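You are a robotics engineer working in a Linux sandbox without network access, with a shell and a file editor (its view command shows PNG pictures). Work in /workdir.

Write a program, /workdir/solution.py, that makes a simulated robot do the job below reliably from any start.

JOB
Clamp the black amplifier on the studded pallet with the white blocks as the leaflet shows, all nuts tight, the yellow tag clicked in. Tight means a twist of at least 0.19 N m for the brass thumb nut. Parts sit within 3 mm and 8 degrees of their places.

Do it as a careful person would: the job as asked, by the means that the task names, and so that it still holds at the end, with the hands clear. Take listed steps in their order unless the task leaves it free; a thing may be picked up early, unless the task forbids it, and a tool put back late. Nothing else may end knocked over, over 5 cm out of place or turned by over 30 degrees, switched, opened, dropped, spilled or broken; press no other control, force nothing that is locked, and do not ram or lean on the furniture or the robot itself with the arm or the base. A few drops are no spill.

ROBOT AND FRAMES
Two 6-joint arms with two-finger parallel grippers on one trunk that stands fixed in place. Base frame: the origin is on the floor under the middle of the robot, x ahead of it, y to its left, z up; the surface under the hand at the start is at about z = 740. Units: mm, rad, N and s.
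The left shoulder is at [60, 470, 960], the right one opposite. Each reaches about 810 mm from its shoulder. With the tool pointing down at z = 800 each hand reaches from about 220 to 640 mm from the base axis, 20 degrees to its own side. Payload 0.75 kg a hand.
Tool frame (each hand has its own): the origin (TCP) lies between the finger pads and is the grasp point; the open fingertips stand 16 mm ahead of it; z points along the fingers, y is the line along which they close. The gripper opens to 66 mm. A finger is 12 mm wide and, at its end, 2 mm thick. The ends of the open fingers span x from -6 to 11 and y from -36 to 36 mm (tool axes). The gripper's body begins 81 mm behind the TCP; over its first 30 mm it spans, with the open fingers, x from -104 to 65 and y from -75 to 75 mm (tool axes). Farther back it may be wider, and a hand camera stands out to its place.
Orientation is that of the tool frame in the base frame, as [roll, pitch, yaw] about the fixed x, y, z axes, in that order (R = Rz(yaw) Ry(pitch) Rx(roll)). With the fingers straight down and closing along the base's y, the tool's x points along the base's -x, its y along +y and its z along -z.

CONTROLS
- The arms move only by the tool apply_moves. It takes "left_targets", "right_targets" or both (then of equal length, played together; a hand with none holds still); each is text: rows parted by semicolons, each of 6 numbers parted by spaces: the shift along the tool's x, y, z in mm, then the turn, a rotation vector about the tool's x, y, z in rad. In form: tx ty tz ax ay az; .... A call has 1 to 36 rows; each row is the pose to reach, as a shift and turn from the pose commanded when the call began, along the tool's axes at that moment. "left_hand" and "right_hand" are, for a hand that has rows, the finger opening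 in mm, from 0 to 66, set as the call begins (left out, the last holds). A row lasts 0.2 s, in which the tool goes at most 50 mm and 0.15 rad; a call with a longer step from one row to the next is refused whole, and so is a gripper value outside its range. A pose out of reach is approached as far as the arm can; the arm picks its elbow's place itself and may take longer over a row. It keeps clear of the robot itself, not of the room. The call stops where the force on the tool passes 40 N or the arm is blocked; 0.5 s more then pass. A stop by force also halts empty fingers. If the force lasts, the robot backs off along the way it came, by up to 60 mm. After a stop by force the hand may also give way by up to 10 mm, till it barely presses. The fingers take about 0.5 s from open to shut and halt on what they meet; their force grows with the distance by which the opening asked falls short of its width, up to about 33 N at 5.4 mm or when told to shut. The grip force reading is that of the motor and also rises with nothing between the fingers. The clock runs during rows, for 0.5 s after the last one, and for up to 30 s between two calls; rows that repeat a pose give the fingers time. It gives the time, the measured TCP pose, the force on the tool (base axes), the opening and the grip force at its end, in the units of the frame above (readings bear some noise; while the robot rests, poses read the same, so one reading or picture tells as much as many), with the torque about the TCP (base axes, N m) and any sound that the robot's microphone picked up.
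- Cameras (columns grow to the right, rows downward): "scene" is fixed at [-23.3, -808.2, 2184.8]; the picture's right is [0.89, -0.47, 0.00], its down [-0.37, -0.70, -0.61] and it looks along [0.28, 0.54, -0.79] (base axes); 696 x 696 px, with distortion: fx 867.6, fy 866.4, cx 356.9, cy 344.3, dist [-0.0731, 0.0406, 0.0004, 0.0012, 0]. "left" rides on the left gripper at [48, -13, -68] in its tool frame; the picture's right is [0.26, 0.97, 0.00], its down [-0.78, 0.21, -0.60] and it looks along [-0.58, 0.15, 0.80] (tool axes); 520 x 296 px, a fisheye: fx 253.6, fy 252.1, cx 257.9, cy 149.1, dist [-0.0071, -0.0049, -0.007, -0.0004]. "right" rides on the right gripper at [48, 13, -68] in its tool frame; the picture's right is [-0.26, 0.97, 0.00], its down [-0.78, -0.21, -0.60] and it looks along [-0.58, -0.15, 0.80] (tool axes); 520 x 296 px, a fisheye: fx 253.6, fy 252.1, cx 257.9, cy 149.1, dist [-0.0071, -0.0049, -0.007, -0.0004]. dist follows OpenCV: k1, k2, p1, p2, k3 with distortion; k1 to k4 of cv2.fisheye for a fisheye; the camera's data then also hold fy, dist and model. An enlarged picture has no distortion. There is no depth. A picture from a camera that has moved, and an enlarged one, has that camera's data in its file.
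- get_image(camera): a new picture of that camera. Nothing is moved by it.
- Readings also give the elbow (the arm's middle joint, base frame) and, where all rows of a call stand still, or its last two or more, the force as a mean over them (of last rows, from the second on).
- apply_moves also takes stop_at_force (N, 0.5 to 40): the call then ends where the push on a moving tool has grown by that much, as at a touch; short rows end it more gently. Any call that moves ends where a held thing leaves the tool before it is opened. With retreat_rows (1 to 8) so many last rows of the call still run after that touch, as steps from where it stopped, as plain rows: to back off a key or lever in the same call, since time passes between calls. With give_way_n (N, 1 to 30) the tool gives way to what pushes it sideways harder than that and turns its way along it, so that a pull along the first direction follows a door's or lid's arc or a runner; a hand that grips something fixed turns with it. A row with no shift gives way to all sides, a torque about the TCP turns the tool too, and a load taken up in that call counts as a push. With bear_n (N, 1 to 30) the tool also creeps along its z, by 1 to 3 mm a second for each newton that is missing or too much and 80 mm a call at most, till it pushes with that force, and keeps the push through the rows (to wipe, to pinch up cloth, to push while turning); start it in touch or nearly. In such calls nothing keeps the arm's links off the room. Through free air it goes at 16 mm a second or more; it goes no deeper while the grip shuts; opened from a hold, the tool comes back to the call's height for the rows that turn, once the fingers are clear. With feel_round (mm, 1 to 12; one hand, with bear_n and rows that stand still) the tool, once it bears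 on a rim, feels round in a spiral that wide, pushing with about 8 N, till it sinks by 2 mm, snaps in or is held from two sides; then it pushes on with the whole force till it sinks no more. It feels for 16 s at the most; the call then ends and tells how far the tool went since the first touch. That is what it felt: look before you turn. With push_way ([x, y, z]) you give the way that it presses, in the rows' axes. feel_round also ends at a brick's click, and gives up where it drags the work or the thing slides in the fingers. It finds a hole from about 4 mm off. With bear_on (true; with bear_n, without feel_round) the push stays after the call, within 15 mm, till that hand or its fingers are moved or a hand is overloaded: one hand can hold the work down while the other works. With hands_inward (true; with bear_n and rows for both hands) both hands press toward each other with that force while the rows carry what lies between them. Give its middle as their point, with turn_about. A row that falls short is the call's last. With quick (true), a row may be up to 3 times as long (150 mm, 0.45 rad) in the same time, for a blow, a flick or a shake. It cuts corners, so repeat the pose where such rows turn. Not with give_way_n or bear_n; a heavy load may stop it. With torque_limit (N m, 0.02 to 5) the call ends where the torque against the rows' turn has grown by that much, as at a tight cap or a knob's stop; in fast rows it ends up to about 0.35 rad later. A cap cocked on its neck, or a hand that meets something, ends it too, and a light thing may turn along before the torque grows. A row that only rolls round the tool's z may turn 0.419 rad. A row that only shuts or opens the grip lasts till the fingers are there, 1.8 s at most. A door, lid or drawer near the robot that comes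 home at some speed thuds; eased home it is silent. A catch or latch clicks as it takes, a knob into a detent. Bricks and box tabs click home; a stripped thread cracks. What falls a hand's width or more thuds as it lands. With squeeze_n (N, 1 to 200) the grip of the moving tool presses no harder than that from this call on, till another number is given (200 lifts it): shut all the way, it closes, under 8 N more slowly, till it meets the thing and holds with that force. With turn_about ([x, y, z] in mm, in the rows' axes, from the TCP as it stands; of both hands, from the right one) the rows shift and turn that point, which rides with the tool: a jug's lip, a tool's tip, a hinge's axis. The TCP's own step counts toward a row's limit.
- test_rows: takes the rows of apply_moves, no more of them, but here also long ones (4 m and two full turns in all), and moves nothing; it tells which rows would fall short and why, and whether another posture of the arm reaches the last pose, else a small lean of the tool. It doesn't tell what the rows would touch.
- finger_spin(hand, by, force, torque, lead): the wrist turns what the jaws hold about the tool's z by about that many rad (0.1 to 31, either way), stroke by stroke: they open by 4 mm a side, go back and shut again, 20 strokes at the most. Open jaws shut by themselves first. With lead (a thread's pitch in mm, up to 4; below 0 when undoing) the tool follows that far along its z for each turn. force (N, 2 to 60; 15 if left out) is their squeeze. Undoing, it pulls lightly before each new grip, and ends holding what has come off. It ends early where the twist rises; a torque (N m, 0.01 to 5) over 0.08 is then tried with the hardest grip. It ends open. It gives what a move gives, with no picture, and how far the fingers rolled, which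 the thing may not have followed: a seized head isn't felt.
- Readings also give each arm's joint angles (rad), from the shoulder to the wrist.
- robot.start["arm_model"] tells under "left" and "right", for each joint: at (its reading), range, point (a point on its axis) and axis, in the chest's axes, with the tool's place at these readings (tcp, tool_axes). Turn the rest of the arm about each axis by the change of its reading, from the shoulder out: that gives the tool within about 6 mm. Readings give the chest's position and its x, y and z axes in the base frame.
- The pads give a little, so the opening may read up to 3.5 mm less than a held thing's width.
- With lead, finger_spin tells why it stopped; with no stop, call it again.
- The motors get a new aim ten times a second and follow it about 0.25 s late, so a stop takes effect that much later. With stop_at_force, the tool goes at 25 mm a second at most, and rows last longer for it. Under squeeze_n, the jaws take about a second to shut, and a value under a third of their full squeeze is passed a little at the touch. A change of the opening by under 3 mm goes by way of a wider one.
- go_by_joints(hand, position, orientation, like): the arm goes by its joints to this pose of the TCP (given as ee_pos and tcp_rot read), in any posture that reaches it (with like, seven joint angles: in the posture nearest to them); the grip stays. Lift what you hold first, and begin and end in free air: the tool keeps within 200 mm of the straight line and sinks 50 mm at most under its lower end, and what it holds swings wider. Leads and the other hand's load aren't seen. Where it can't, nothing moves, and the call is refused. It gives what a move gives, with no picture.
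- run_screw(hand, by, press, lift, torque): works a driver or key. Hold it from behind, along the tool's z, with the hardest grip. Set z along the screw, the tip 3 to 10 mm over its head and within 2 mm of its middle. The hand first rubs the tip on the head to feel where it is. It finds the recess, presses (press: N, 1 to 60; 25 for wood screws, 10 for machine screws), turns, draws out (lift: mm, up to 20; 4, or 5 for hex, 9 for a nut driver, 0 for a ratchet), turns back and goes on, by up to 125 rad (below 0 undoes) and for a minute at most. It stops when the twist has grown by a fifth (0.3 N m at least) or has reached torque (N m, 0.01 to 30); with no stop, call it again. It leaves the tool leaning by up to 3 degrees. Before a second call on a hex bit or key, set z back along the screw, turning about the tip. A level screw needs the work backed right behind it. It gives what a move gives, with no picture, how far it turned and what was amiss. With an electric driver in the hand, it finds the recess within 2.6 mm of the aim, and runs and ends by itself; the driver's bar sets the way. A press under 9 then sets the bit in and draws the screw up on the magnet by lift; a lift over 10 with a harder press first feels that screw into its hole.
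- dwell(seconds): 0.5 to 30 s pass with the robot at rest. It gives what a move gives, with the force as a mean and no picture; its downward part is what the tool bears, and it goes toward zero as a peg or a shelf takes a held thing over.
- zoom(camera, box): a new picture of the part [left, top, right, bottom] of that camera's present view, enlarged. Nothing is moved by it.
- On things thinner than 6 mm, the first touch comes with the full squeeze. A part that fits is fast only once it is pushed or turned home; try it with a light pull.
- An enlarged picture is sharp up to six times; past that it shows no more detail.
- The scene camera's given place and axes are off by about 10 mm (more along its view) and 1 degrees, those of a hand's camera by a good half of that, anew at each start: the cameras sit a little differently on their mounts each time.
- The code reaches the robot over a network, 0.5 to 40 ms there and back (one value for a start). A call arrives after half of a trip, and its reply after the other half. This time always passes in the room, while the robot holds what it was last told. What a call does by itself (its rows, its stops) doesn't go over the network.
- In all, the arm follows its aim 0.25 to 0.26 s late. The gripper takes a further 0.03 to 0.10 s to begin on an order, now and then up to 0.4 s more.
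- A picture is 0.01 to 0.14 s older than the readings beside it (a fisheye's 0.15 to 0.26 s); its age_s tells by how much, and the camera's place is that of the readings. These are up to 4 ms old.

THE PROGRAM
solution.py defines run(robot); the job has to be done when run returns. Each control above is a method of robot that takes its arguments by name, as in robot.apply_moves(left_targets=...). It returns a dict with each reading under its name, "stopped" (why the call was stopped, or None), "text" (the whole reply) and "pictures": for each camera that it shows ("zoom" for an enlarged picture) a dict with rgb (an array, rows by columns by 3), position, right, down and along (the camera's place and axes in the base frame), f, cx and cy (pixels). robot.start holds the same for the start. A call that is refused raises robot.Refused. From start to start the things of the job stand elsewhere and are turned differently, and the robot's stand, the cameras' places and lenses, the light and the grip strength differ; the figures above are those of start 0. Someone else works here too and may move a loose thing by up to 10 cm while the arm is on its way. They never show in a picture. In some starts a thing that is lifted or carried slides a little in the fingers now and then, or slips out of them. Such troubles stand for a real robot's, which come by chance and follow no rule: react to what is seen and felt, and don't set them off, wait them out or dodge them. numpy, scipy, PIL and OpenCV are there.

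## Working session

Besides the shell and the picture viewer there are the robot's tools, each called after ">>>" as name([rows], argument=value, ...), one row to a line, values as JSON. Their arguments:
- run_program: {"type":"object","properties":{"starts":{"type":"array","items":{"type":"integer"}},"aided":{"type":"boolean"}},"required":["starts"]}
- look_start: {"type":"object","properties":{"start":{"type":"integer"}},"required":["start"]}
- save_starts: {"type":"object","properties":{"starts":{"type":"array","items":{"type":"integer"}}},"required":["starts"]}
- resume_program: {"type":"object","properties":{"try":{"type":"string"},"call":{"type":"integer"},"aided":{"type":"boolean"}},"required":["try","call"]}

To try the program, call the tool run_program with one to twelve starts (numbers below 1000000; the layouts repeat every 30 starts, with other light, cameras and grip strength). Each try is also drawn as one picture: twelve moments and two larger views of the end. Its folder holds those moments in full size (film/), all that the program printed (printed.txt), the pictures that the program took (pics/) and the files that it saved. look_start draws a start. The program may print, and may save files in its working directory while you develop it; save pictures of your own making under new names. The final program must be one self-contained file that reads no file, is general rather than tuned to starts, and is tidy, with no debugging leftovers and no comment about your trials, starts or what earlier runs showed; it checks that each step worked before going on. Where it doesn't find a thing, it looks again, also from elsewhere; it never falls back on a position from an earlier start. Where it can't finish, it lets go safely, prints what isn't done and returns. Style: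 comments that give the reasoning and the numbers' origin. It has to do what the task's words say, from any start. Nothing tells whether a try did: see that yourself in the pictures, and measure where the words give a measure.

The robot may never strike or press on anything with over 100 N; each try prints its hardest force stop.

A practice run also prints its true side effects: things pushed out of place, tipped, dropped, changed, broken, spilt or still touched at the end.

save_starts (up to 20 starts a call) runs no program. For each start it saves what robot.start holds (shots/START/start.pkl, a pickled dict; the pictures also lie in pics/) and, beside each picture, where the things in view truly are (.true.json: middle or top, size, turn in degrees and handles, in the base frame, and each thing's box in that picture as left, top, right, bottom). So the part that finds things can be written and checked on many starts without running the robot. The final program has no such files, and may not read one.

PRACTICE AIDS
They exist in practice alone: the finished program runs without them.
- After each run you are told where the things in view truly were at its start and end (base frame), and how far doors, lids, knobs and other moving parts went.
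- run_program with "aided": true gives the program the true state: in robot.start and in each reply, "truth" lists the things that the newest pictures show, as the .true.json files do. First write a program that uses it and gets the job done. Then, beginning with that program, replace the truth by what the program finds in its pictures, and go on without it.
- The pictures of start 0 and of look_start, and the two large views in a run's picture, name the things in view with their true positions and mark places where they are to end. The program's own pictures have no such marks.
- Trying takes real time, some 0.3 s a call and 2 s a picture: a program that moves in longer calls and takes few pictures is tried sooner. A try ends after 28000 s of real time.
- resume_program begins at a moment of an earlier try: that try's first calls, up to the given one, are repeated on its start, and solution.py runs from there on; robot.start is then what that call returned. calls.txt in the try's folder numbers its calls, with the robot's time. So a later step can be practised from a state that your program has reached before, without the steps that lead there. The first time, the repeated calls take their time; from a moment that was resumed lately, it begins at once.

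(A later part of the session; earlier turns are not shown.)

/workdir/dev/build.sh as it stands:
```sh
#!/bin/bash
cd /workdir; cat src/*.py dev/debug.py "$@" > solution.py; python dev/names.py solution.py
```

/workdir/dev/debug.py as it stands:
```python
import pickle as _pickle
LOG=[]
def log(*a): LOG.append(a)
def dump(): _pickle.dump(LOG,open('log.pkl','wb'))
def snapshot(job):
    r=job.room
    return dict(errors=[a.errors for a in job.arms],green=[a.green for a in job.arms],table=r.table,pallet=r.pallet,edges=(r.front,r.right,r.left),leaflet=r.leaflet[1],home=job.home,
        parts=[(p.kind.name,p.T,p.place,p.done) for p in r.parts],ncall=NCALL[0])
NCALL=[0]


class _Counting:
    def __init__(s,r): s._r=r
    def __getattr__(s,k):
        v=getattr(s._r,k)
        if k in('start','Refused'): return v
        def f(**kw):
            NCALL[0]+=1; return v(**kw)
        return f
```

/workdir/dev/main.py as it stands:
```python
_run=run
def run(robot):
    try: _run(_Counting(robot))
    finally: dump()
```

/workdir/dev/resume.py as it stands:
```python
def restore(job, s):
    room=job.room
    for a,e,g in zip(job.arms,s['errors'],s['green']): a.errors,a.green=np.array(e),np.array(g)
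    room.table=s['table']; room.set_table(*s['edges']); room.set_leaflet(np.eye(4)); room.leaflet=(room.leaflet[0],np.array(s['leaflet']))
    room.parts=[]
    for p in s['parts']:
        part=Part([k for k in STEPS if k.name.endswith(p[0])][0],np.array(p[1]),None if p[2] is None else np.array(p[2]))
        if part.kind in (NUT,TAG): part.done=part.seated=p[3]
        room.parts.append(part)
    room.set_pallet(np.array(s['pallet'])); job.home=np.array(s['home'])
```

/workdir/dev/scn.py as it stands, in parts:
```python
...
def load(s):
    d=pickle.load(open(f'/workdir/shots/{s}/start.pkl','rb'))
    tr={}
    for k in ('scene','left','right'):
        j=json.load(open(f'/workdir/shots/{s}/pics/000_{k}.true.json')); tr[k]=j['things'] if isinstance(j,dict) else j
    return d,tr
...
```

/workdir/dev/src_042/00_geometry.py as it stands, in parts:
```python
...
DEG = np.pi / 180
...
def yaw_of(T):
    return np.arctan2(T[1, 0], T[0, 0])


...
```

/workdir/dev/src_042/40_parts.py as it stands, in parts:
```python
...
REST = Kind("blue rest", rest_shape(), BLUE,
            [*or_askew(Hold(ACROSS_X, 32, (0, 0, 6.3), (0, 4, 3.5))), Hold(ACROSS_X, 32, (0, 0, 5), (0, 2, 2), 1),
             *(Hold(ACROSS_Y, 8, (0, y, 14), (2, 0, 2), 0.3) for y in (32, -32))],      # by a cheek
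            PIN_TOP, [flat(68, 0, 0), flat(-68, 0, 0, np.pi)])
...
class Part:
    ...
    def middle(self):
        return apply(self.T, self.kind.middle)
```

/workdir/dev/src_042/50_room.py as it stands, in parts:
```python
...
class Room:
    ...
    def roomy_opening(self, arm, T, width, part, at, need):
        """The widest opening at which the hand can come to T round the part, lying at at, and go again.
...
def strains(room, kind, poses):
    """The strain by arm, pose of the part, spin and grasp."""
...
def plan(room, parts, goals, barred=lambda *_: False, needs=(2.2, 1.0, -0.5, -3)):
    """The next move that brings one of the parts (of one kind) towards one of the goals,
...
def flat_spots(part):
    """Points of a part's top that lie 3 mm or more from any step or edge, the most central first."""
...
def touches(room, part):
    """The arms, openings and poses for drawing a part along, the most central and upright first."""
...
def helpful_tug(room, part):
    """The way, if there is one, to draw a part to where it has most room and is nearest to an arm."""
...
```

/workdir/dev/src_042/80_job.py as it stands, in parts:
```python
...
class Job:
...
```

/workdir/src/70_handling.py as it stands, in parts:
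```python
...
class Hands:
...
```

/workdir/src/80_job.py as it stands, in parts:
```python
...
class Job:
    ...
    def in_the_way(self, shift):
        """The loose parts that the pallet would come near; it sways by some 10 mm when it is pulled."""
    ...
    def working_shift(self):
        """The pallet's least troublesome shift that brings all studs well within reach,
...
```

```bash
cd /workdir/dev; (python mock.py $(seq 0 2 29) > /tmp/m0.txt 2>&1 &) ; python mock.py $(seq 1 2 29) > /tmp/m1.txt 2>&1; sleep 25; cat /tmp/m0.txt /tmp/m1.txt | cut -c1-150 | head -70
```

```text
0 7s clock 1656 rL0/0 aL8/8 bR15/15 bR0/0> bL0/0 bR0/0> bL0/0 bR22/22> bR0/0> bL8/8 nR8/8 T nR22/22 T nR30/30 T nL30/30 T tL8/8 []
2 6s clock 1498 rL0/0 rL15/15 aL0/0 bR0/0 bR8/8 bR0/0 bR15/15> bL0/0 nR0/0 T nR0/0 T nR15/15 T nR22/22 T tL15/15 []
4 7s clock 1613 rL0/0> rR0/0 rL0/0> rR0/0 aL0/0> aR30/30 bR0/0 bR8/8 nR0/0 T nR0/0 T nR0/0 T nR8/8 T tL0/0> tR8/8 []
6 8s clock 1742 D[-25, 10]2 D[-20, 0]5 rL0/0 rL22/22> rL0/0 aL0/0 bR8/8 bR22/22 bR0/0> bL15/15 bR0/0> bL15/15 nR0/0 T nR15/15 T nR15/15 T nR45/45> nL1
8 6s clock 1634 D[-30, 0]-4 rL0/0 rL0/0> rR0/0 aL0/0 bR0/0 bR8/8 bR22/22 nR8/8 T nR22/22 T nR38/38> nL0/0 T nR45/45> nR0/0 T tL15/15 D[29, 2]-2 []
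10 8s clock 1778 D[-25, 30]-2 rL0/0 ~rL30/30> rR0/0 aL0/0 bR0/0 bR0/0> bL15/15 bR0/0> bL15/15 bR22/22> bL15/15 nR8/8 T nR22/22 T nR22/22 T nL38/38> nL
12 11s clock 1856 rL0/0 rL45/45> rR0/0> rL0/0 aL0/0 bR8/8 bR8/8> bR0/0> bL15/15 bR15/15> bL8/8 bR45/45> bR0/0> bL15/15 nR0/0 T nR15/15 T nR22/22 T nR0
14 8s clock 1691 D[-35, -20]-2 rL0/0 rL0/0> rR0/0 aL38/38> aL15/15 bR0/0 bR30/30> bL8/8 nR0/0 T nR0/0 T nR0/0 T nR45/45> nL15/15 T tL0/0> tR15/15 D[35
16 13s clock 1830 rL0/0 bR0/0 nR0/0 D[-45, -7]6 D[-42, -15]2 D[-30, 0]-2 rL0/0 rL15/15 aL0/0 bR0/0 bR8/8 bR8/8> bR8/8 ~bR15/15> bL0/0 nR0/0 T nR0/0 T 
18 12s clock 1811 rL0/0 ~rL8/8> rL0/0 aL8/8 bR8/8 bR0/0> bR8/8> bL8/8 bR22/22> bR8/8> bL8/8 bR30/30> bL8/8 nR0/0 T nR15/15 T nR22/22 T nR0/0> nL15/15 
20 6s clock 1543 D[-25, -10]-2 rL0/0 rL15/15 aL0/0 bR0/0 bR8/8 bR15/15 bR8/8> bR8/8 nR0/0 T nR0/0 T nR8/8 T nR22/22 T tL15/15 D[25, 11]-2 []
22 8s clock 1694 bL0/0 D[-45, 0]6 bR0/0 D[-25, -20]4 D[-15, -10]2 rL0/0 rL15/15 aL0/0 bR0/0 bL0/0 bR0/0> bL15/15 nR0/0 T nR0/0 T nR0/0 T nR15/15 T tL2
24 7s clock 1566 D[-20, -20]0 rL0/0 rL8/8 aL0/0 bR0/0 bR8/8 bR22/22 nR0/0 T nR0/0 T nR0/0 T nR15/15 T tR38/38> tR0/0 D[22, 21]-0 []
26 5s clock 1456 rL0/0 rL15/15 aL0/0 bR0/0 bR22/22 nR0/0 T nR22/22 T nL22/22 T nR22/22 T tL15/15 []
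28 11s clock 1694 D[-38, 5]-4 D[-40, 0]2 rL0/0 rL0/0> rR0/0 aL0/0 bR0/0 bR22/22 bR8/8> bL8/8 bR15/15> bR0/0 nR0/0 T nR0/0 T nR8/8 T nR22/22 T tL8/8 D[
1 11s clock 1557 D[-30, -10]6 rL0/0 rL15/15 aL0/0 bR0/0 bR0/0> bL0/0 bR0/0 nR0/0 T nR0/0 T nR22/22 T nR22/22 T tL22/22 D[28, 7]3 []
3 9s clock 1650 rL8/8 rL0/0> rL8/8> rL15/15> rR15/15 aL22/22 bR0/0 bR15/15> bL8/8 nR0/0 T nR0/0 T nR8/8 T nR0/0 T tR15/15 []
5 7s clock 1734 D[-20, 10]1 rL0/0 rL15/15 aL8/8 bR15/15 bR0/0> bL8/8 bR0/0> bL8/8 bR0/0> bL8/8 nR15/15 T nL22/22 T nR0/0> nL8/8 T nR8/8> nL8/8 T tL0/0
7 6s clock 1587 D[-30, 0]-4 D[-30, 0]0 rL0/0 rL15/15 aL0/0 bR0/0 bR8/8 bR15/15 nR0/0 T nR0/0 T nR8/8 T nL45/45> nL0/0 T tL15/15 D[35, 0]0 D[21, -1]0 [
9 9s clock 1769 D[-20, 20]-0 rL0/0 rL15/15> rL15/15 aL0/0 bR22/22 bR0/0> bL0/0 bR8/8> bL8/8 bR22/22> bL0/0 nR15/15 T nR0/0> nL8/8 T nR30/30 T nL45/45>
11 8s clock 1647 D[-38, 0]-5 D[-35, 5]-0 rL0/0 rL15/15 aL0/0 bR0/0 bR8/8 bR45/45> bL0/0 nR0/0 T nR8/8 T nR15/15 T nR45/45> nL8/8 T tL15/15 D[41, -3]-0
13 10s clock 1726 rL0/0 bR0/0 D[-42, 10]-6 D[-38, 15]-2 D[-25, 0]2 rL0/0 rL15/15 aL0/0 bR0/0 bR15/15 bR22/22> bL0/0 bR8/8 nR0/0 T nR0/0 T nR8/8 T nR15
15 6s clock 1582 D[-35, -5]-4 D[-25, 0]0 rL0/0 rL0/0> rR0/0 aL8/8 bR0/0 bR8/8 nR0/0 T nR0/0 T nR15/15 T nR38/38> nR15/15 T tR22/22 D[35, 3]-0 D[21, 3]
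17 6s clock 1566 D[-22, -15]-1 D[-10, -10]-1 rL0/0 rL0/0> rR0/0 aL22/22 bR0/0 nR0/0 T nR0/0 T nR0/0 T nR8/8 T tL0/0> tR15/15 D[22, 16]-1 []
19 15s clock 1614 D[-20, -20]1 rL0/0 rR38/38> rR0/0 aL15/15 bR0/0 bR15/15> bL8/8 bR22/22> bR0/0 nR0/0 T nR0/0 T nR8/8 T nR8/8 T tR22/22 D[22, 19]0 []
21 9s clock 1666 rL0/0 aL8/8 bR8/8 bR0/0> bL15/15 bR15/15> bL8/8 bR15/15> bL15/15 nR8/8 T nR22/22 T nR8/8> nL8/8 T nL30/30 T tL0/0 []
23 7s clock 1629 D[-22, -20]-0 D[-15, -10]-1 rL0/0 rL8/8> rR0/0 aL22/22 bR0/0 bR15/15 nR0/0 T nR0/0 T nR15/15 T nL38/38 T tL0/0> tR15/15 D[25, 18]-1 D
25 8s clock 1649 D[-15, 10]1 rL0/0 rL15/15 aL0/0 bR0/0 bR8/8 bR15/15> bR8/8 bR30/30> bL0/0 nR0/0 T nR0/0 T nR30/30 T nR38/38> nR8/8 T tL15/15 D[16, -1
27 5s clock 1491 rL0/0 rL8/8> rR15/15 aL22/22 bR0/0 bR8/8 nR0/0 T nR0/0 T nR0/0 T nR15/15 T tL8/8> tR0/0 []
29 9s clock 1770 rL0/0 aL0/0 bR0/0> bL8/8 bR8/8> bR0/0> bR8/8 bR15/15> bL8/8 bR15/15> bL8/8 nR8/8 T nL15/15 T nR0/0> nL8/8 T nR0/0> nL8/8 T tL15/15 []
```

```bash
cd /workdir; cat > dev/exp_slide.py <<'E'


_grip_nut, _count = Hands.grip_nut, [0]
def grip_nut(self, arm, nut, roll, height, ahead=0):
    _count[0] += 1
    if ahead == 0 and _count[0] % 7 == 3:
        ahead = -4.5 - (_count[0] % 2)
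        log("note", "INJECT", ahead, self.room.pallet[:2, 3].round().tolist(), round(yaw_of(self.room.pallet) / DEG, 1))
    _grip_nut(self, arm, nut, roll, height, ahead)
    log("note", "gripped", arm.opening, self.room.pallet[:2, 3].round().tolist(), round(yaw_of(self.room.pallet) / DEG, 1))
Hands.grip_nut = grip_nut
E
cat dev/main.py >> dev/exp_slide.py; ./dev/build.sh dev/exp_slide.py
```

```text
(no output)
```

```bash
cat /tmp/m0.txt /tmp/m1.txt | awk '{print $1, $NF}' | tr '\n' ';'; grep -ci "trouble\|not done\|error" /tmp/m0.txt /tmp/m1.txt
```

```text
0 [];2 [];4 [];6 [];8 [];10 [];12 [];14 [];16 [];18 [];20 [];22 [];24 [];26 [];28 [];1 [];3 [];5 [];7 [];9 [];11 [];13 [];15 [];17 [];19 [];21 [];23 [];25 [];27 [];29 [];/tmp/m0.txt:0
/tmp/m1.txt:0
```

>>> run_program(starts=[22,16,13,11])

```text
start 22: the program ran to its end; ended at 1911 s after 1128 calls; force stops 0; side effects: none; picture: runs/046_start22/film.png
truly, at the start (base frame, mm): studded pallet middle [488.0, 32.0, 762.0], turned -178.0 degrees; blue rest middle [324.0, 368.0, 749.0], turned 127.0 degrees; blue rest middle [370.0, 279.0, 749.0], turned -38.0 degrees; black amplifier middle [533.0, 269.0, 754.0], turned -152.0 degrees; white clamp block middle [297.0, -150.0, 749.0], turned -76.0 degrees; white clamp block middle [332.0, -213.0, 749.0], turned -42.0 degrees; white clamp block middle [431.0, -184.0, 749.0], turned -90.0 degrees; white clamp block middle [304.0, -44.0, 749.0], turned -86.0 degrees; brass thumb nut middle [439.0, -243.0, 754.0], turned -98.0 degrees; brass thumb nut middle [572.0, -149.0, 754.0], turned -107.0 degrees; brass thumb nut middle [364.0, -270.0, 754.0], turned -2.0 degrees; brass thumb nut middle [489.0, -210.0, 754.0], turned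 -21.0 degrees; yellow code tag middle [679.0, 272.0, 748.0], turned 136.0 degrees
truly, at the end (base frame, mm): studded pallet middle [465.0, 14.0, 762.0], turned 180.0 degrees; blue rest middle [540.0, 13.0, 761.0], turned 0.0 degrees; blue rest middle [404.0, 14.0, 761.0], turned 180.0 degrees; black amplifier middle [473.0, 14.0, 775.0], turned 180.0 degrees; white clamp block middle [515.0, 57.0, 761.0], turned 180.0 degrees; white clamp block middle [430.0, -29.0, 761.0], turned -2.0 degrees; white clamp block middle [514.0, -30.0, 761.0], turned -1.0 degrees; white clamp block middle [430.0, 58.0, 761.0], turned 179.0 degrees; brass thumb nut middle [430.0, -35.0, 784.0], turned -96.0 degrees; brass thumb nut middle [430.0, 63.0, 784.0], turned -96.0 degrees; brass thumb nut middle [514.0, 63.0, 784.0], turned -27.0 degrees; brass thumb nut middle [514.0, -36.0, 784.0], turned -41.0 degrees; yellow code tag middle [365.0, 93.0, 760.0], turned -108.0 degrees
Trouble: the left arm was stopped: stopped in row 25 (left hand): the held thing left the tool; the commanded pose is now the measured one
Done.

start 16: the program ran to its end; ended at 367 s after 174 calls; force stops 0; side effects: none; picture: runs/046_start16/film.png
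truly, at the start (base frame, mm): studded pallet middle [523.0, 12.0, 762.0], turned -89.0 degrees; blue rest middle [350.0, 220.0, 749.0], turned 178.0 degrees; blue rest middle [331.0, 58.0, 749.0], turned 132.0 degrees; black amplifier middle [459.0, 310.0, 754.0], turned 78.0 degrees; white clamp block middle [320.0, -123.0, 749.0], turned 116.0 degrees; white clamp block middle [567.0, -275.0, 749.0], turned -65.0 degrees; white clamp block middle [578.0, -198.0, 749.0], turned -13.0 degrees; white clamp block middle [642.0, -234.0, 749.0], turned 35.0 degrees; brass thumb nut middle [514.0, -251.0, 754.0], turned -130.0 degrees; brass thumb nut middle [480.0, -193.0, 754.0], turned -178.0 degrees; brass thumb nut middle [292.0, -65.0, 754.0], turned -84.0 degrees; brass thumb nut middle [351.0, -254.0, 754.0], turned 25.0 degrees; yellow code tag middle [638.0, 330.0, 748.0], turned 119.0 degrees
truly, at the end (base frame, mm): studded pallet middle [523.0, 12.0, 762.0], turned -89.0 degrees; blue rest middle [350.0, 220.0, 749.0], turned 178.0 degrees; blue rest middle [292.0, 117.0, 749.0], turned -68.0 degrees; black amplifier middle [459.0, 310.0, 754.0], turned 78.0 degrees; white clamp block middle [468.0, -238.0, 749.0], turned 120.0 degrees; white clamp block middle [567.0, -275.0, 749.0], turned -65.0 degrees; white clamp block middle [578.0, -198.0, 749.0], turned -13.0 degrees; white clamp block middle [642.0, -234.0, 749.0], turned 35.0 degrees; brass thumb nut middle [514.0, -251.0, 754.0], turned -130.0 degrees; brass thumb nut middle [480.0, -193.0, 754.0], turned -178.0 degrees; brass thumb nut middle [309.0, -248.0, 754.0], turned -93.0 degrees; brass thumb nut middle [351.0, -254.0, 754.0], turned 25.0 degrees; yellow code tag middle [638.0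, 330.0, 748.0], turned 119.0 degrees
Trouble: the left arm was stopped: stopped in row 7 (left hand): the held thing left the tool; the commanded pose is now the measured one
Trouble: no grasp gets at a blue rest where it lay
Trouble: no grasp gets at a blue rest where it lay
Trouble: no grasp gets at a blue rest where it lay
Trouble: no grasp gets at a blue rest where it lay
Trouble: no grasp gets at a blue rest where it lay
Trouble: no grasp gets at a blue rest where it lay
Trouble: no grasp gets at a blue rest where it lay
Not done: fitting a blue rest, fitting a blue rest, fitting a black amplifier, fitting a white block, fitting a white block, fitting a white block, fitting a white block, fitting a thumb nut, fitting a thumb nut, fitting a thumb nut, fitting a thumb nut, fitting a yellow tag

start 13: the program ran to its end; ended at 2785 s after 1779 calls; force stops 0; side effects: none; picture: runs/046_start13/film.png
truly, at the start (base frame, mm): studded pallet middle [511.0, -9.0, 762.0], turned 83.0 degrees; blue rest middle [310.0, 322.0, 749.0], turned -160.0 degrees; blue rest middle [317.0, 147.0, 749.0], turned -13.0 degrees; black amplifier middle [493.0, 275.0, 754.0], turned 154.0 degrees; white clamp block middle [304.0, -126.0, 749.0], turned -11.0 degrees; white clamp block middle [344.0, -334.0, 749.0], turned -17.0 degrees; white clamp block middle [553.0, -338.0, 749.0], turned -179.0 degrees; white clamp block middle [371.0, -265.0, 749.0], turned 46.0 degrees; brass thumb nut middle [471.0, -218.0, 754.0], turned -14.0 degrees; brass thumb nut middle [561.0, -290.0, 754.0], turned 62.0 degrees; brass thumb nut middle [503.0, -276.0, 754.0], turned -6.0 degrees; brass thumb nut middle [560.0, -224.0, 754.0], turned 46.0 degrees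; yellow code tag middle [677.0, 252.0, 748.0], turned 31.0 degrees; leaflet middle [800.0, -98.0, 873.0], turned -90.0 degrees
truly, at the end (base frame, mm): studded pallet middle [486.0, 9.0, 762.0], turned 85.0 degrees; blue rest middle [480.0, -66.0, 761.0], turned -95.0 degrees; blue rest middle [491.0, 70.0, 761.0], turned 85.0 degrees; black amplifier middle [485.0, 1.0, 775.0], turned 85.0 degrees; white clamp block middle [438.0, -36.0, 761.0], turned -95.0 degrees; white clamp block middle [532.0, 40.0, 761.0], turned 85.0 degrees; white clamp block middle [445.0, 48.0, 761.0], turned -95.0 degrees; white clamp block middle [525.0, -43.0, 761.0], turned 85.0 degrees; brass thumb nut middle [531.0, -44.0, 784.0], turned -34.0 degrees; brass thumb nut middle [433.0, -36.0, 784.0], turned 100.0 degrees; brass thumb nut middle [440.0, 48.0, 784.0], turned 15.0 degrees; brass thumb nut middle [538.0, 40.0, 784.0], turned 52.0 degrees; yellow code tag middle [572.0, 104.0, 760.0], turned 25.0 degrees
Trouble: row 1 steps farther than a row can; nothing moved
Trouble: the tag hasn't clicked in
Done.

start 11: the program ran to its end; ended at 1707 s after 976 calls; force stops 0; side effects: none; picture: runs/046_start11/film.png
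truly, at the start (base frame, mm): studded pallet middle [498.0, -11.0, 762.0], turned -91.0 degrees; blue rest middle [364.0, 264.0, 749.0], turned 34.0 degrees; blue rest middle [444.0, 197.0, 749.0], turned 154.0 degrees; black amplifier middle [570.0, 239.0, 754.0], turned -107.0 degrees; white clamp block middle [386.0, -242.0, 749.0], turned 164.0 degrees; white clamp block middle [686.0, -176.0, 749.0], turned -104.0 degrees; white clamp block middle [602.0, -214.0, 749.0], turned -57.0 degrees; white clamp block middle [513.0, -233.0, 749.0], turned -138.0 degrees; brass thumb nut middle [682.0, -105.0, 754.0], turned 2.0 degrees; brass thumb nut middle [564.0, -333.0, 754.0], turned -165.0 degrees; brass thumb nut middle [455.0, -215.0, 754.0], turned 13.0 degrees; brass thumb nut middle [370.0, -369.0, 754.0], turned -153.0 degrees; yellow code tag middle [449.0, 317.0, 748.0], turned -41.0 degrees
truly, at the end (base frame, mm): studded pallet middle [478.0, -1.0, 762.0], turned -89.0 degrees; blue rest middle [477.0, 74.0, 761.0], turned 90.0 degrees; blue rest middle [479.0, -63.0, 761.0], turned -89.0 degrees; black amplifier middle [478.0, 6.0, 775.0], turned -90.0 degrees; white clamp block middle [522.0, -35.0, 761.0], turned 90.0 degrees; white clamp block middle [521.0, 48.0, 761.0], turned 90.0 degrees; white clamp block middle [435.0, -37.0, 761.0], turned -89.0 degrees; white clamp block middle [434.0, 47.0, 761.0], turned -89.0 degrees; brass thumb nut middle [526.0, 48.0, 784.0], turned -126.0 degrees; brass thumb nut middle [428.0, 47.0, 784.0], turned -51.0 degrees; brass thumb nut middle [528.0, -36.0, 784.0], turned 9.0 degrees; brass thumb nut middle [429.0, -37.0, 784.0], turned -126.0 degrees; yellow code tag middle [402.0, -104.0, 760.0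], turned -86.0 degrees
Trouble: a thumb nut isn't where it was
Done.
```

```bash
cd /workdir; cp dev/final_042.py solution.py
cat > /tmp/d.py <<'E'
import pickle,numpy as np
np.set_printoptions(precision=1,suppress=True,linewidth=200)
for s in (22,13,11):
    L=pickle.load(open(f'/workdir/runs/046_start{s}/log.pkl','rb'))
    print('==',s); show=0
    for l in L:
        if l[0]=='note' and l[1]=='INJECT': print('INJ',l[2:],end=' ');show=3
        elif show and l[0]=='stroke': print('stop:',str(l[-1])[15:60],'w',l[-2],end=' '); show=2 if show==3 else 0; (show==0) and print()
        elif show==2 and l[0]=='note' and l[1]=='nutmiss': print('miss',l[2],end=' ')
        elif show==2 and l[0]=='note' and l[1]=='gripped': print('next',l[2:]); show=0
        elif l[0]=='note' and l[1]=='drag' and 'amp' in l[2]: print(l[2:])
        elif l[0]=='trouble': print(l)
    m=np.array([l[3] for l in L if l[0]=='note' and l[1]=='closing' and l[2]]); d=np.hypot(m[:,0],m[:,1]); print('closing miss',np.percentile(d,[50,90,99,100]))
    m=np.array([l[2] for l in L if l[0]=='note' and l[1]=='nutmiss']); d=np.hypot(m[:,0],m[:,1]); print('nutmiss',np.percentile(d,[50,90,99,100]),(d>8).sum(),len(d))
E
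python /tmp/d.py; ls runs/046_start16/film | tail -3; ls runs/046_start16/pics | grep png | tail -12 | tr '\n' ' '
```

```text
== 22
('trouble', 'the left arm was stopped: stopped in row 25 (left hand): the held thing left the tool; the commanded pose is now the measured one')
INJ (-5.5, [396.0, -12.0], np.float64(-178.3)) stop:  w 22.0 miss [-1.8, -5.8, -0.9] next (23.4, [398.0, -9.0], np.float64(-178.0))
INJ (-4.5, [397.0, -10.0], np.float64(-177.8)) stop:  w 23.1 miss [-1.6, -5.9, -0.2] next (24.1, [398.0, -11.0], np.float64(-178.2))
INJ (-5.5, [398.0, -10.0], np.float64(-178.1)) stop: 15 (right hand): the torque grew by the amoun w 22.4 miss [2.1, 0.2, -40.5] next (21.2, [400.0, -8.0], np.float64(-177.1))
INJ (-4.5, [398.0, -6.0], np.float64(-177.4)) stop:  w 23.0 miss [-2.5, 0.9, 0.4] next (23.5, [398.0, -6.0], np.float64(-177.4))
INJ (-5.5, [395.0, -4.0], np.float64(-176.6)) stop:  w 22.9 miss [-1.1, 3.5, -0.4] next (24.0, [399.0, -6.0], np.float64(-176.3))
('black amplifier', [41.0, 17.0, 0.0], [27.0, 2.0], 'steer', np.float64(-2.5), 'turned', np.float64(-3.2), 'off', np.float64(-0.8))
('black amplifier', [28.0, 14.0, 0.0], [12.0, -1.0], 'steer', np.float64(0.8), 'turned', np.float64(-1.1), 'off', np.float64(-2.1))
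('black amplifier', [22.0, 14.0, 0.0], [5.0, -0.0], 'steer', np.float64(2.1), 'turned', np.float64(-0.1), 'off', np.float64(-2.3))
('black amplifier', [40.0, 28.0, 0.0], [23.0, 10.0], 'steer', np.float64(2.3), 'turned', np.float64(-0.1), 'off', np.float64(-2.6))
('black amplifier', [18.0, 17.0, 0.0], [-1.0, 1.0], 'steer', np.float64(2.6), 'turned', np.float64(0.0), 'off', np.float64(-2.7))
('black amplifier', [19.0, 16.0, 0.0], [-1.0, 1.0], 'steer', np.float64(2.7), 'turned', np.float64(0.1), 'off', np.float64(-2.7))
('black amplifier', [18.0, 15.0, 0.0], [3.0, 1.0], 'steer', np.float64(2.7), 'turned', np.float64(0.4), 'off', np.float64(-2.6))
('black amplifier', [16.0, 14.0, 0.0], [1.0, -0.0], 'steer', np.float64(2.6), 'turned', np.float64(0.3), 'off', np.float64(-2.4))
('black amplifier', [16.0, 14.0, 0.0], [1.0, -0.0], 'steer', np.float64(2.4), 'turned', np.float64(0.1), 'off', np.float64(-2.6))
('black amplifier', [17.0, 14.0, 0.0], [-0.0, 0.0], 'steer', np.float64(2.6), 'turned', np.float64(0.2), 'off', np.float64(-2.5))
('black amplifier', [16.0, 14.0, 0.0], [1.0, -0.0], 'steer', np.float64(2.5), 'turned', np.float64(0.2), 'off', np.float64(-2.5))
('black amplifier', [16.0, 14.0, 0.0], [0.0, 1.0], 'steer', np.float64(2.5), 'turned', np.float64(0.2), 'off', np.float64(-2.5))
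('black amplifier', [16.0, 13.0, 0.0], [0.0, -1.0], 'steer', np.float64(2.5), 'turned', np.float64(0.3), 'off', np.float64(-2.4))
('black amplifier', [16.0, 13.0, 0.0], [0.0, 1.0], 'steer', np.float64(2.4), 'turned', np.float64(-0.0), 'off', np.float64(-2.6))
('black amplifier', [16.0, 13.0, 0.0], [0.0, 0.0], 'steer', np.float64(2.6), 'turned', np.float64(0.1), 'off', np.float64(-2.6))
('black amplifier', [16.0, 12.0, 0.0], [3.0, 0.0], 'steer', np.float64(2.6), 'turned', np.float64(0.3), 'off', np.float64(-2.5))
('black amplifier', [14.0, 11.0, 0.0], [1.0, 0.0], 'steer', np.float64(2.5), 'turned', np.float64(0.2), 'off', np.float64(-2.4))
closing miss [0.6 1.5 1.9 2. ]
nutmiss [2.2 5.5 6.1 6.1] 0 37
== 13
INJ (-5.5, [374.0, 16.0], np.float64(79.9)) stop:  w 23.1 miss [-1.1, -3.6, 1.2] next (23.2, [374.0, 14.0], np.float64(79.5))
INJ (-4.5, [374.0, 13.0], np.float64(78.6)) stop:  w 22.6 miss [0.6, -2.9, 0.6] next (24.0, [375.0, 16.0], np.float64(78.4))
INJ (-5.5, [375.0, 14.0], np.float64(78.9)) stop: 7 (right hand): the torque grew by the amount w 23.1 miss [-2.0, 1.6, -38.1] next (21.7, [375.0, 14.0], np.float64(78.7))
INJ (-4.5, [374.0, 16.0], np.float64(78.6)) stop:  w 22.1 miss [-3.5, 3.0, 1.3] next (24.0, [374.0, 15.0], np.float64(78.6))
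INJ (-5.5, [374.0, 14.0], np.float64(78.4)) stop:  w 21.5 miss [-5.4, 1.3, 4.6] next (23.8, [375.0, 11.0], np.float64(78.0))
('trouble', 'row 1 steps farther than a row can; nothing moved')
('trouble', "the tag hasn't clicked in")
('black amplifier', [41.0, -9.0, 0.0], [28.0, 2.0], 'steer', np.float64(3.7), 'turned', np.float64(4.8), 'off', np.float64(1.0))
('black amplifier', [32.0, -10.0, 0.0], [26.0, -18.0], 'steer', np.float64(-1.0), 'turned', np.float64(-1.7), 'off', np.float64(-0.5))
('black amplifier', [35.0, -6.0, 0.0], [25.0, 3.0], 'steer', np.float64(0.5), 'turned', np.float64(2.0), 'off', np.float64(1.5))
('black amplifier', [45.0, -15.0, 0.0], [30.0, 3.0], 'steer', np.float64(-1.5), 'turned', np.float64(1.4), 'off', np.float64(3.1))
('black amplifier', [17.0, -14.0, 0.0], [1.0, -1.0], 'steer', np.float64(-3.1), 'turned', np.float64(-0.1), 'off', np.float64(3.1))
('black amplifier', [16.0, -14.0, 0.0], [-1.0, -1.0], 'steer', np.float64(-3.1), 'turned', np.float64(-0.2), 'off', np.float64(3.0))
('black amplifier', [17.0, -14.0, 0.0], [-1.0, -1.0], 'steer', np.float64(-3.0), 'turned', np.float64(-0.4), 'off', np.float64(2.9))
('black amplifier', [17.0, -13.0, 0.0], [1.0, -0.0], 'steer', np.float64(-2.9), 'turned', np.float64(-0.1), 'off', np.float64(3.0))
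('black amplifier', [16.0, -14.0, 0.0], [0.0, -0.0], 'steer', np.float64(-3.0), 'turned', np.float64(-0.2), 'off', np.float64(3.0))
('black amplifier', [17.0, -14.0, 0.0], [1.0, 0.0], 'steer', np.float64(-3.0), 'turned', np.float64(-0.2), 'off', np.float64(3.0))
('black amplifier', [16.0, -14.0, 0.0], [-1.0, -0.0], 'steer', np.float64(-3.0), 'turned', np.float64(-0.2), 'off', np.float64(3.1))
('black amplifier', [17.0, -14.0, 0.0], [1.0, 0.0], 'steer', np.float64(-3.1), 'turned', np.float64(-0.2), 'off', np.float64(2.9))
('black amplifier', [16.0, -14.0, 0.0], [0.0, 1.0], 'steer', np.float64(-2.9), 'turned', np.float64(-0.2), 'off', np.float64(3.0))
('black amplifier', [16.0, -14.0, 0.0], [1.0, -1.0], 'steer', np.float64(-3.0), 'turned', np.float64(-0.4), 'off', np.float64(2.9))
('black amplifier', [16.0, -13.0, 0.0], [0.0, 0.0], 'steer', np.float64(-2.9), 'turned', np.float64(-0.2), 'off', np.float64(2.9))
('black amplifier', [16.0, -13.0, 0.0], [-0.0, 0.0], 'steer', np.float64(-2.9), 'turned', np.float64(-0.2), 'off', np.float64(2.9))
('black amplifier', [16.0, -14.0, 0.0], [-1.0, 0.0], 'steer', np.float64(-2.9), 'turned', np.float64(-0.2), 'off', np.float64(3.0))
('black amplifier', [16.0, -14.0, 0.0], [-0.0, -0.0], 'steer', np.float64(-3.0), 'turned', np.float64(-0.2), 'off', np.float64(3.0))
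('black amplifier', [16.0, -14.0, 0.0], [0.0, -0.0], 'steer', np.float64(-3.0), 'turned', np.float64(-0.2), 'off', np.float64(2.9))
('black amplifier', [16.0, -14.0, 0.0], [0.0, -1.0], 'steer', np.float64(-2.9), 'turned', np.float64(-0.2), 'off', np.float64(2.9))
('black amplifier', [15.0, -13.0, 0.0], [-1.0, -1.0], 'steer', np.float64(-2.9), 'turned', np.float64(-0.2), 'off', np.float64(2.9))
('black amplifier', [16.0, -14.0, 0.0], [-1.0, -1.0], 'steer', np.float64(-2.9), 'turned', np.float64(-0.4), 'off', np.float64(2.8))
('black amplifier', [16.0, -13.0, 0.0], [0.0, -0.0], 'steer', np.float64(-2.8), 'turned', np.float64(-0.1), 'off', np.float64(3.0))
('black amplifier', [16.0, -14.0, 0.0], [0.0, -1.0], 'steer', np.float64(-3.0), 'turned', np.float64(-0.3), 'off', np.float64(2.8))
('black amplifier', [15.0, -13.0, 0.0], [-1.0, 0.0], 'steer', np.float64(-2.8), 'turned', np.float64(-0.1), 'off', np.float64(3.0))
('black amplifier', [16.0, -14.0, 0.0], [-0.0, -2.0], 'steer', np.float64(-3.0), 'turned', np.float64(-0.4), 'off', np.float64(2.8))
('black amplifier', [15.0, -13.0, 0.0], [-1.0, 0.0], 'steer', np.float64(-2.8), 'turned', np.float64(-0.1), 'off', np.float64(2.9))
('black amplifier', [16.0, -13.0, 0.0], [0.0, -1.0], 'steer', np.float64(-2.9), 'turned', np.float64(-0.2), 'off', np.float64(2.8))
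('black amplifier', [15.0, -12.0, 0.0], [0.0, -1.0], 'steer', np.float64(-2.8), 'turned', np.float64(-0.1), 'off', np.float64(2.8))
('black amplifier', [15.0, -12.0, 0.0], [1.0, -1.0], 'steer', np.float64(-2.8), 'turned', np.float64(-0.3), 'off', np.float64(2.7))
('black amplifier', [15.0, -12.0, 0.0], [-0.0, -0.0], 'steer', np.float64(-2.7), 'turned', np.float64(-0.1), 'off', np.float64(2.9))
('black amplifier', [16.0, -13.0, 0.0], [-0.0, -0.0], 'steer', np.float64(-2.9), 'turned', np.float64(-0.2), 'off', np.float64(2.8))
('black amplifier', [16.0, -13.0, 0.0], [0.0, 0.0], 'steer', np.float64(-2.8), 'turned', np.float64(-0.1), 'off', np.float64(3.0))
('black amplifier', [15.0, -12.0, 0.0], [-0.0, -1.0], 'steer', np.float64(-3.0), 'turned', np.float64(-0.2), 'off', np.float64(2.7))
('black amplifier', [15.0, -12.0, 0.0], [-0.0, -0.0], 'steer', np.float64(-2.7), 'turned', np.float64(-0.1), 'off', np.float64(2.7))
('black amplifier', [16.0, -12.0, 0.0], [0.0, 1.0], 'steer', np.float64(-2.7), 'turned', np.float64(-0.1), 'off', np.float64(2.9))
('black amplifier', [15.0, -13.0, 0.0], [-0.0, 0.0], 'steer', np.float64(-2.9), 'turned', np.float64(-0.1), 'off', np.float64(2.8))
('black amplifier', [15.0, -12.0, 0.0], [0.0, -1.0], 'steer', np.float64(-2.8), 'turned', np.float64(-0.1), 'off', np.float64(2.8))
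('black amplifier', [15.0, -12.0, 0.0], [1.0, 1.0], 'steer', np.float64(-2.8), 'turned', np.float64(-0.3), 'off', np.float64(2.5))
('black amplifier', [15.0, -12.0, 0.0], [-0.0, 0.0], 'steer', np.float64(-2.5), 'turned', np.float64(-0.1), 'off', np.float64(2.8))
('black amplifier', [16.0, -12.0, 0.0], [-1.0, -0.0], 'steer', np.float64(-2.8), 'turned', np.float64(-0.0), 'off', np.float64(2.9))
('black amplifier', [16.0, -12.0, 0.0], [-0.0, -0.0], 'steer', np.float64(-2.9), 'turned', np.float64(-0.1), 'off', np.float64(2.8))
('black amplifier', [15.0, -11.0, 0.0], [0.0, -1.0], 'steer', np.float64(-2.8), 'turned', np.float64(-0.1), 'off', np.float64(2.7))
('black amplifier', [15.0, -11.0, 0.0], [0.0, 1.0], 'steer', np.float64(-2.7), 'turned', np.float64(-0.0), 'off', np.float64(2.8))
('black amplifier', [15.0, -12.0, 0.0], [1.0, 1.0], 'steer', np.float64(-2.8), 'turned', np.float64(-0.1), 'off', np.float64(2.7))
('black amplifier', [15.0, -12.0, 0.0], [0.0, 0.0], 'steer', np.float64(-2.7), 'turned', np.float64(0.0), 'off', np.float64(2.7))
('black amplifier', [15.0, -12.0, 0.0], [-0.0, -0.0], 'steer', np.float64(-2.7), 'turned', np.float64(-0.0), 'off', np.float64(2.8))
('black amplifier', [15.0, -11.0, 0.0], [-0.0, 0.0], 'steer', np.float64(-2.8), 'turned', np.float64(-0.0), 'off', np.float64(2.7))
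('black amplifier', [16.0, -12.0, 0.0], [0.0, -0.0], 'steer', np.float64(-2.7), 'turned', np.float64(-0.1), 'off', np.float64(2.7))
('black amplifier', [16.0, -12.0, 0.0], [-1.0, 0.0], 'steer', np.float64(-2.7), 'turned', np.float64(-0.1), 'off', np.float64(2.7))
('black amplifier', [17.0, -12.0, 0.0], [-1.0, 0.0], 'steer', np.float64(-2.7), 'turned', np.float64(-0.2), 'off', np.float64(2.6))
('black amplifier', [16.0, -11.0, 0.0], [0.0, -0.0], 'steer', np.float64(-2.6), 'turned', np.float64(-0.1), 'off', np.float64(2.6))
('black amplifier', [16.0, -11.0, 0.0], [-1.0, 0.0], 'steer', np.float64(-2.6), 'turned', np.float64(-0.2), 'off', np.float64(2.6))
('black amplifier', [17.0, -12.0, 0.0], [-1.0, -1.0], 'steer', np.float64(-2.6), 'turned', np.float64(-0.3), 'off', np.float64(2.6))
('black amplifier', [16.0, -12.0, 0.0], [-0.0, -0.0], 'steer', np.float64(-2.6), 'turned', np.float64(-0.1), 'off', np.float64(2.7))
('black amplifier', [16.0, -11.0, 0.0], [-1.0, -0.0], 'steer', np.float64(-2.7), 'turned', np.float64(-0.2), 'off', np.float64(2.5))
('black amplifier', [16.0, -11.0, 0.0], [-2.0, -2.0], 'steer', np.float64(-2.5), 'turned', np.float64(-0.3), 'off', np.float64(2.6))
('black amplifier', [16.0, -11.0, 0.0], [-1.0, 0.0], 'steer', np.float64(-2.6), 'turned', np.float64(-0.3), 'off', np.float64(2.2))
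('black amplifier', [17.0, -11.0, 0.0], [-1.0, 1.0], 'steer', np.float64(-2.2), 'turned', np.float64(-0.0), 'off', np.float64(2.6))
('black amplifier', [17.0, -11.0, 0.0], [1.0, -1.0], 'steer', np.float64(-2.6), 'turned', np.float64(-0.1), 'off', np.float64(2.5))
('black amplifier', [15.0, -10.0, 0.0], [0.0, 0.0], 'steer', np.float64(-2.5), 'turned', np.float64(-0.1), 'off', np.float64(2.5))
('black amplifier', [16.0, -11.0, 0.0], [1.0, -0.0], 'steer', np.float64(-2.5), 'turned', np.float64(-0.1), 'off', np.float64(2.5))
('black amplifier', [15.0, -10.0, 0.0], [-1.0, -0.0], 'steer', np.float64(-2.5), 'turned', np.float64(-0.3), 'off', np.float64(2.4))
('black amplifier', [16.0, -11.0, 0.0], [-1.0, 1.0], 'steer', np.float64(-2.4), 'turned', np.float64(-0.2), 'off', np.float64(2.4))
('black amplifier', [16.0, -11.0, 0.0], [1.0, 0.0], 'steer', np.float64(-2.4), 'turned', np.float64(-0.1), 'off', np.float64(2.5))
('black amplifier', [16.0, -11.0, 0.0], [1.0, 0.0], 'steer', np.float64(-2.5), 'turned', np.float64(0.1), 'off', np.float64(2.6))
('black amplifier', [15.0, -11.0, 0.0], [0.0, -0.0], 'steer', np.float64(-2.6), 'turned', np.float64(-0.1), 'off', np.float64(2.5))
('black amplifier', [16.0, -10.0, 0.0], [0.0, -1.0], 'steer', np.float64(-2.5), 'turned', np.float64(0.0), 'off', np.float64(2.6))
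('black amplifier', [15.0, -10.0, 0.0], [1.0, -0.0], 'steer', np.float64(-2.6), 'turned', np.float64(-0.2), 'off', np.float64(2.5))
closing miss [0.6 1.4 2.3 2.5]
nutmiss [1.5 4.  5.3 5.6] 0 36
== 11
INJ (-5.5, [382.0, -8.0], np.float64(-93.0)) stop:  w 21.0 miss [3.3, -2.0, 0.2] next (23.4, [392.0, -4.0], np.float64(-92.5))
INJ (-4.5, [390.0, -7.0], np.float64(-91.9)) stop:  w 23.2 miss [0.7, -2.3, 2.9] next (23.7, [393.0, -6.0], np.float64(-91.0))
INJ (-5.5, [394.0, -5.0], np.float64(-91.0)) stop: 6 (right hand): the torque grew by the amount w 23.4 miss [-4.7, 2.1, -43.4] next (21.7, [395.0, -4.0], np.float64(-90.4))
INJ (-4.5, [394.0, -3.0], np.float64(-90.5)) stop:  w 23.6 miss [1.8, -3.5, 6.3] next (23.3, [393.0, -3.0], np.float64(-90.2))
('trouble', "a thumb nut isn't where it was")
INJ (-5.5, [394.0, -4.0], np.float64(-90.1)) stop:  w 21.0 miss [-5.8, 2.8, 3.9] next (22.9, [392.0, -5.0], np.float64(-89.7))
('black amplifier', [46.0, -0.0, 0.0], [32.0, 13.0], 'steer', np.float64(-1.9), 'turned', np.float64(0.5), 'off', np.float64(2.3))
('black amplifier', [29.0, -5.0, 0.0], [26.0, -14.0], 'steer', np.float64(-2.3), 'turned', np.float64(-2.5), 'off', np.float64(-0.4))
('black amplifier', [33.0, 1.0, 0.0], [23.0, 11.0], 'steer', np.float64(0.4), 'turned', np.float64(1.8), 'off', np.float64(1.3))
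closing miss [0.6 1.3 2.1 2.3]
nutmiss [3.3 6.9 8.9 8.9] 2 38
09_262s.png
10_313s.png
11_367s.png
189_left.png 190_zoom.png 193_left.png 194_zoom.png 196_left.png 197_zoom.png 199_left.png 200_zoom.png 203_left.png 204_zoom.png 206_left.png 207_zoom.png 
```

```bash
cd /workdir/dev; cat > /tmp/d.py <<'E'
import pickle,numpy as np
np.set_printoptions(precision=2,suppress=True,linewidth=200)
L=pickle.load(open('/workdir/runs/046_start13/log.pkl','rb'))
L=[l for l in L if l[0]!='reply']
i=[k for k,l in enumerate(L) if l[0]=='trouble'][0]
for l in L[i-9:i+16]:
    if l[0]=='step': print('step',l[1:3],l[3]['ncall'])
    elif l[0]=='move': print('move',l[1],l[2],l[3][:3,3],l[4][:3,2],l[5][:3,3],l[6:])
    else: print(str(l)[:170].replace('np.float64',''))
L=pickle.load(open('/workdir/runs/046_start16/log.pkl','rb'))
s=[l for l in L if l[0]=='step'][-1][3]
print(s['edges'],[(p[0],p[1][:3,3].round()) for p in s['parts'] if 'rest' in p[0]])
for l in L:
    if l[0]=='move': print('move',l[1],l[2],l[3][:3,3],l[5][:3,3],l[6:])
E
python /tmp/d.py; cat room_of.py | head -20
```

```text
('note', 'click', 7, False, [2.3, -2.5, -1.7])
('play', 'left', array([-0.75,  0.64,  1.54,  0.07,  0.51, -0.04]), array([-0.75,  0.68,  1.55,  0.06,  0.52, -0.03]), {}, {'stopped': None, 'text': "clock: 1475.4\nleft_
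('play', 'left', array([-0.75,  0.68,  1.55,  0.07,  0.5 , -0.04]), array([-0.75,  0.68,  1.55,  0.07,  0.5 , -0.04]), {}, {'stopped': None, 'text': "clock: 1476.9\nleft_
('play', 'left', array([-0.75,  0.7 ,  1.57,  0.07,  0.55, -0.04]), array([-0.75,  0.68,  1.55,  0.07,  0.54, -0.04]), {}, {'stopped': None, 'text': "clock: 1478.0\nleft_
('note', 'click', 11, False, [5.1, -4.7, -0.7])
('play', 'left', array([-0.75,  0.64,  1.54,  0.07,  0.51, -0.03]), array([-0.75,  0.68,  1.55,  0.07,  0.52, -0.04]), {}, {'stopped': None, 'text': "clock: 1479.3\nleft_
('play', 'left', array([-0.75,  0.64,  1.54,  0.07,  0.51, -0.03]), array([-0.75,  0.67,  1.55,  0.08,  0.51, -0.04]), {}, {'stopped': None, 'text': "clock: 1480.4\nleft_
('play', 'left', array([-0.75,  0.64,  1.55,  0.07,  0.51, -0.03]), array([-0.75,  0.67,  1.55,  0.07,  0.52, -0.04]), {}, {'stopped': None, 'text': "clock: 1481.5\nleft_
('play', 'left', array([-0.75,  0.68,  1.55,  0.07,  0.5 , -0.04]), array([-0.75,  0.68,  1.55,  0.08,  0.5 , -0.05]), {}, {'stopped': None, 'text': "clock: 1483.0\nleft_
('trouble', 'row 1 steps farther than a row can; nothing moved')
('play', 'left', array([-0.75,  0.67,  1.55,  0.08,  0.5 , -0.04]), array([-0.75,  0.68,  1.55,  0.08,  0.51, -0.05]), {}, {'stopped': None, 'text': "clock: 1484.0\nleft_
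('play', 'left', array([-0.75,  0.67,  1.55,  0.08,  0.5 , -0.04]), array([-0.75,  0.68,  1.55,  0.09,  0.5 , -0.04]), {}, {'stopped': None, 'text': "clock: 1485.5\nleft_
('play', 'left', array([-0.76,  0.59,  1.58,  0.08,  0.53, -0.04]), array([-0.75,  0.63,  1.58,  0.08,  0.53, -0.04]), {}, {'stopped': None, 'text': "clock: 1486.6\nleft_
('play', 'left', array([-0.76,  0.51,  1.62,  0.08,  0.57, -0.04]), array([-0.75,  0.54,  1.63,  0.08,  0.57, -0.04]), {}, {'stopped': None, 'text': "clock: 1488.5\nleft_
step (1488.5, 1276.1) 845
('trouble', "the tag hasn't clicked in")
step (1488.5, 1276.1) 845
move yellow tag left [468.85 105.91 752.26] [ 0. -0. -1.] [469.41 106.88 752.26] (np.True_, [42, 42])
('route', 'left', (44.6523149563098), 1, [array([[ -0.69,   0.66,   0.29, 454.6 ],
       [  0.62,   0.75,  -0.25, 118.6 ],
       [ -0.38,   0.01,  -0.93, 843.
('play', 'left', array([-0.75,  0.83,  1.02,  0.07,  1.26, -0.03]), array([-0.75,  0.84,  1.02,  0.07,  1.27, -0.03]), {}, {'stopped': None, 'text': "clock: 1492.5\nleft_
('look', 'left', array([-0.75,  0.84,  1.02,  0.07,  1.27, -0.03]), array([ 0.02, -0.01,  0.  , -0.07,  0.02,  0.03, -1.69,  1.61,  8.04, -0.01,  0.01, -0.  ]), 41.9, {'p
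('fit', ['yellow tag'], array([[  0.26,   0.97,   0.01,   0.46],
       [  0.77,  -0.21,   0.6 , -52.3 ],
       [  0.58,  -0.15,  -0.8 , 139.36],
       [  0.  ,   0.  ,
('play', 'left', array([-0.75,  0.88,  1.04,  0.07,  1.2 , -0.04]), array([-0.75,  0.89,  1.03,  0.07,  1.21, -0.03]), {}, {'stopped': None, 'text': "clock: 1494.4\nleft_
('look', 'left', array([-0.75,  0.89,  1.03,  0.07,  1.21, -0.03]), array([ 0.02, -0.01,  0.  , -0.07,  0.02,  0.03, -1.69,  1.61,  8.04, -0.01,  0.01, -0.  ]), 41.9, {'p
('fit', ['yellow tag'], array([[  0.26,   0.97,   0.01,   1.63],
       [  0.77,  -0.21,   0.6 , -36.66],
       [  0.59,  -0.15,  -0.8 , 115.37],
       [  0.  ,   0.  ,
(np.float64(244.0), np.float64(-339.0), np.float64(438.0)) [('blue rest', array([348., 221., 740.])), ('blue rest', array([288., 122., 756.]))]
move blue rest left [328.27  58.86 740.05] [539.06 226.06 740.05] (np.True_, [48, 48])
move thumb nut right [289.76 -65.03 740.05] [ 307.52 -245.48  740.05] (np.True_, [40, 40])
move white block right [ 317.66 -121.53  740.05] [ 464.85 -238.15  740.05] (np.True_, [58, 52])
from an import *
exec(open('resume.py').read())
def room_of(r,step=0):
    L,d=getlog(r); s=[l for l in L if l[0]=='step'][step][3]
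    R=type('R',(),{'start':pickle.load(open('/workdir/shots/2/start.pkl','rb'))}); J=Job(R); restore(J,s); return J
```

```bash
cd /workdir/dev; cat > /tmp/d.py <<'E'
from room_of import *
import time
np.set_printoptions(precision=2,suppress=True,linewidth=200)
L=pickle.load(open('/workdir/runs/046_start16/log.pkl','rb'))
s=[l for l in L if l[0]=='step'][-1][3]
R=type('R',(),{'start':pickle.load(open('/workdir/shots/2/start.pkl','rb'))}); J=Job(R); restore(J,s); room=J.room
p=[p for p in room.parts if p.kind is REST][1]; print(p.T, p.middle()); print([ (T[2,:3].round(2).tolist(),round(T[2,3],1)) for T in REST.stances])
sh=J.working_shift(); print('shift',sh,[q.kind.name for q in J.in_the_way(sh)])
t=strains(room,REST,np.array([p.T])); print('finite',np.isfinite(t).sum((1,2,3)))
for a,i,s_,g in np.argwhere(np.isfinite(t))[:400]:
    T=p.T@REST.grasps[g]
    o=[room.roomy_opening(room.arms[a],T,REST.widths[g]+REST.slants[g],p,p.T,n) for n in (2.2,-3)]
    if o[1]: print(a,g,REST.widths[g],T[:3,2],round(float(t[a,i,s_,g]),1),o,end=' | ')
print(); print('plan to places',plan(room,[p],[room.pallet@x for x in REST.places]) is not None)
print('tug',helpful_tug(room,p) is not None,len(flat_spots(p)),len(list(itertools.islice(touches(room,p),30))))
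E
PYTHONPATH=.:$PYTHONPATH python /tmp/d.py | cut -c1-1500
```

```text
[[  0.31  -0.93   0.21 288.4 ]
 [ -0.77  -0.37  -0.52 121.9 ]
 [  0.56   0.    -0.83 755.95]
 [  0.     0.     0.     1.  ]] [290.31 117.16 748.45]
[([0.0, 0.0, 1.0], np.float64(0.0)), ([1.0, 0.0, 0.0], np.float64(16.0)), ([0.56, 0.0, -0.83], np.float64(15.9)), ([0.0, 1.0, 0.0], np.float64(36.0)), ([-0.0, 0.0, -1.0], np.float64(18.2)), ([-0.0, -1.0, 0.0], np.float64(36.0)), ([-1.0, 0.0, 0.0], np.float64(16.0))]
shift [-135.  -20.    0.] ['blue rest']
finite [0 0]

plan to places False
tug False 8 30
```

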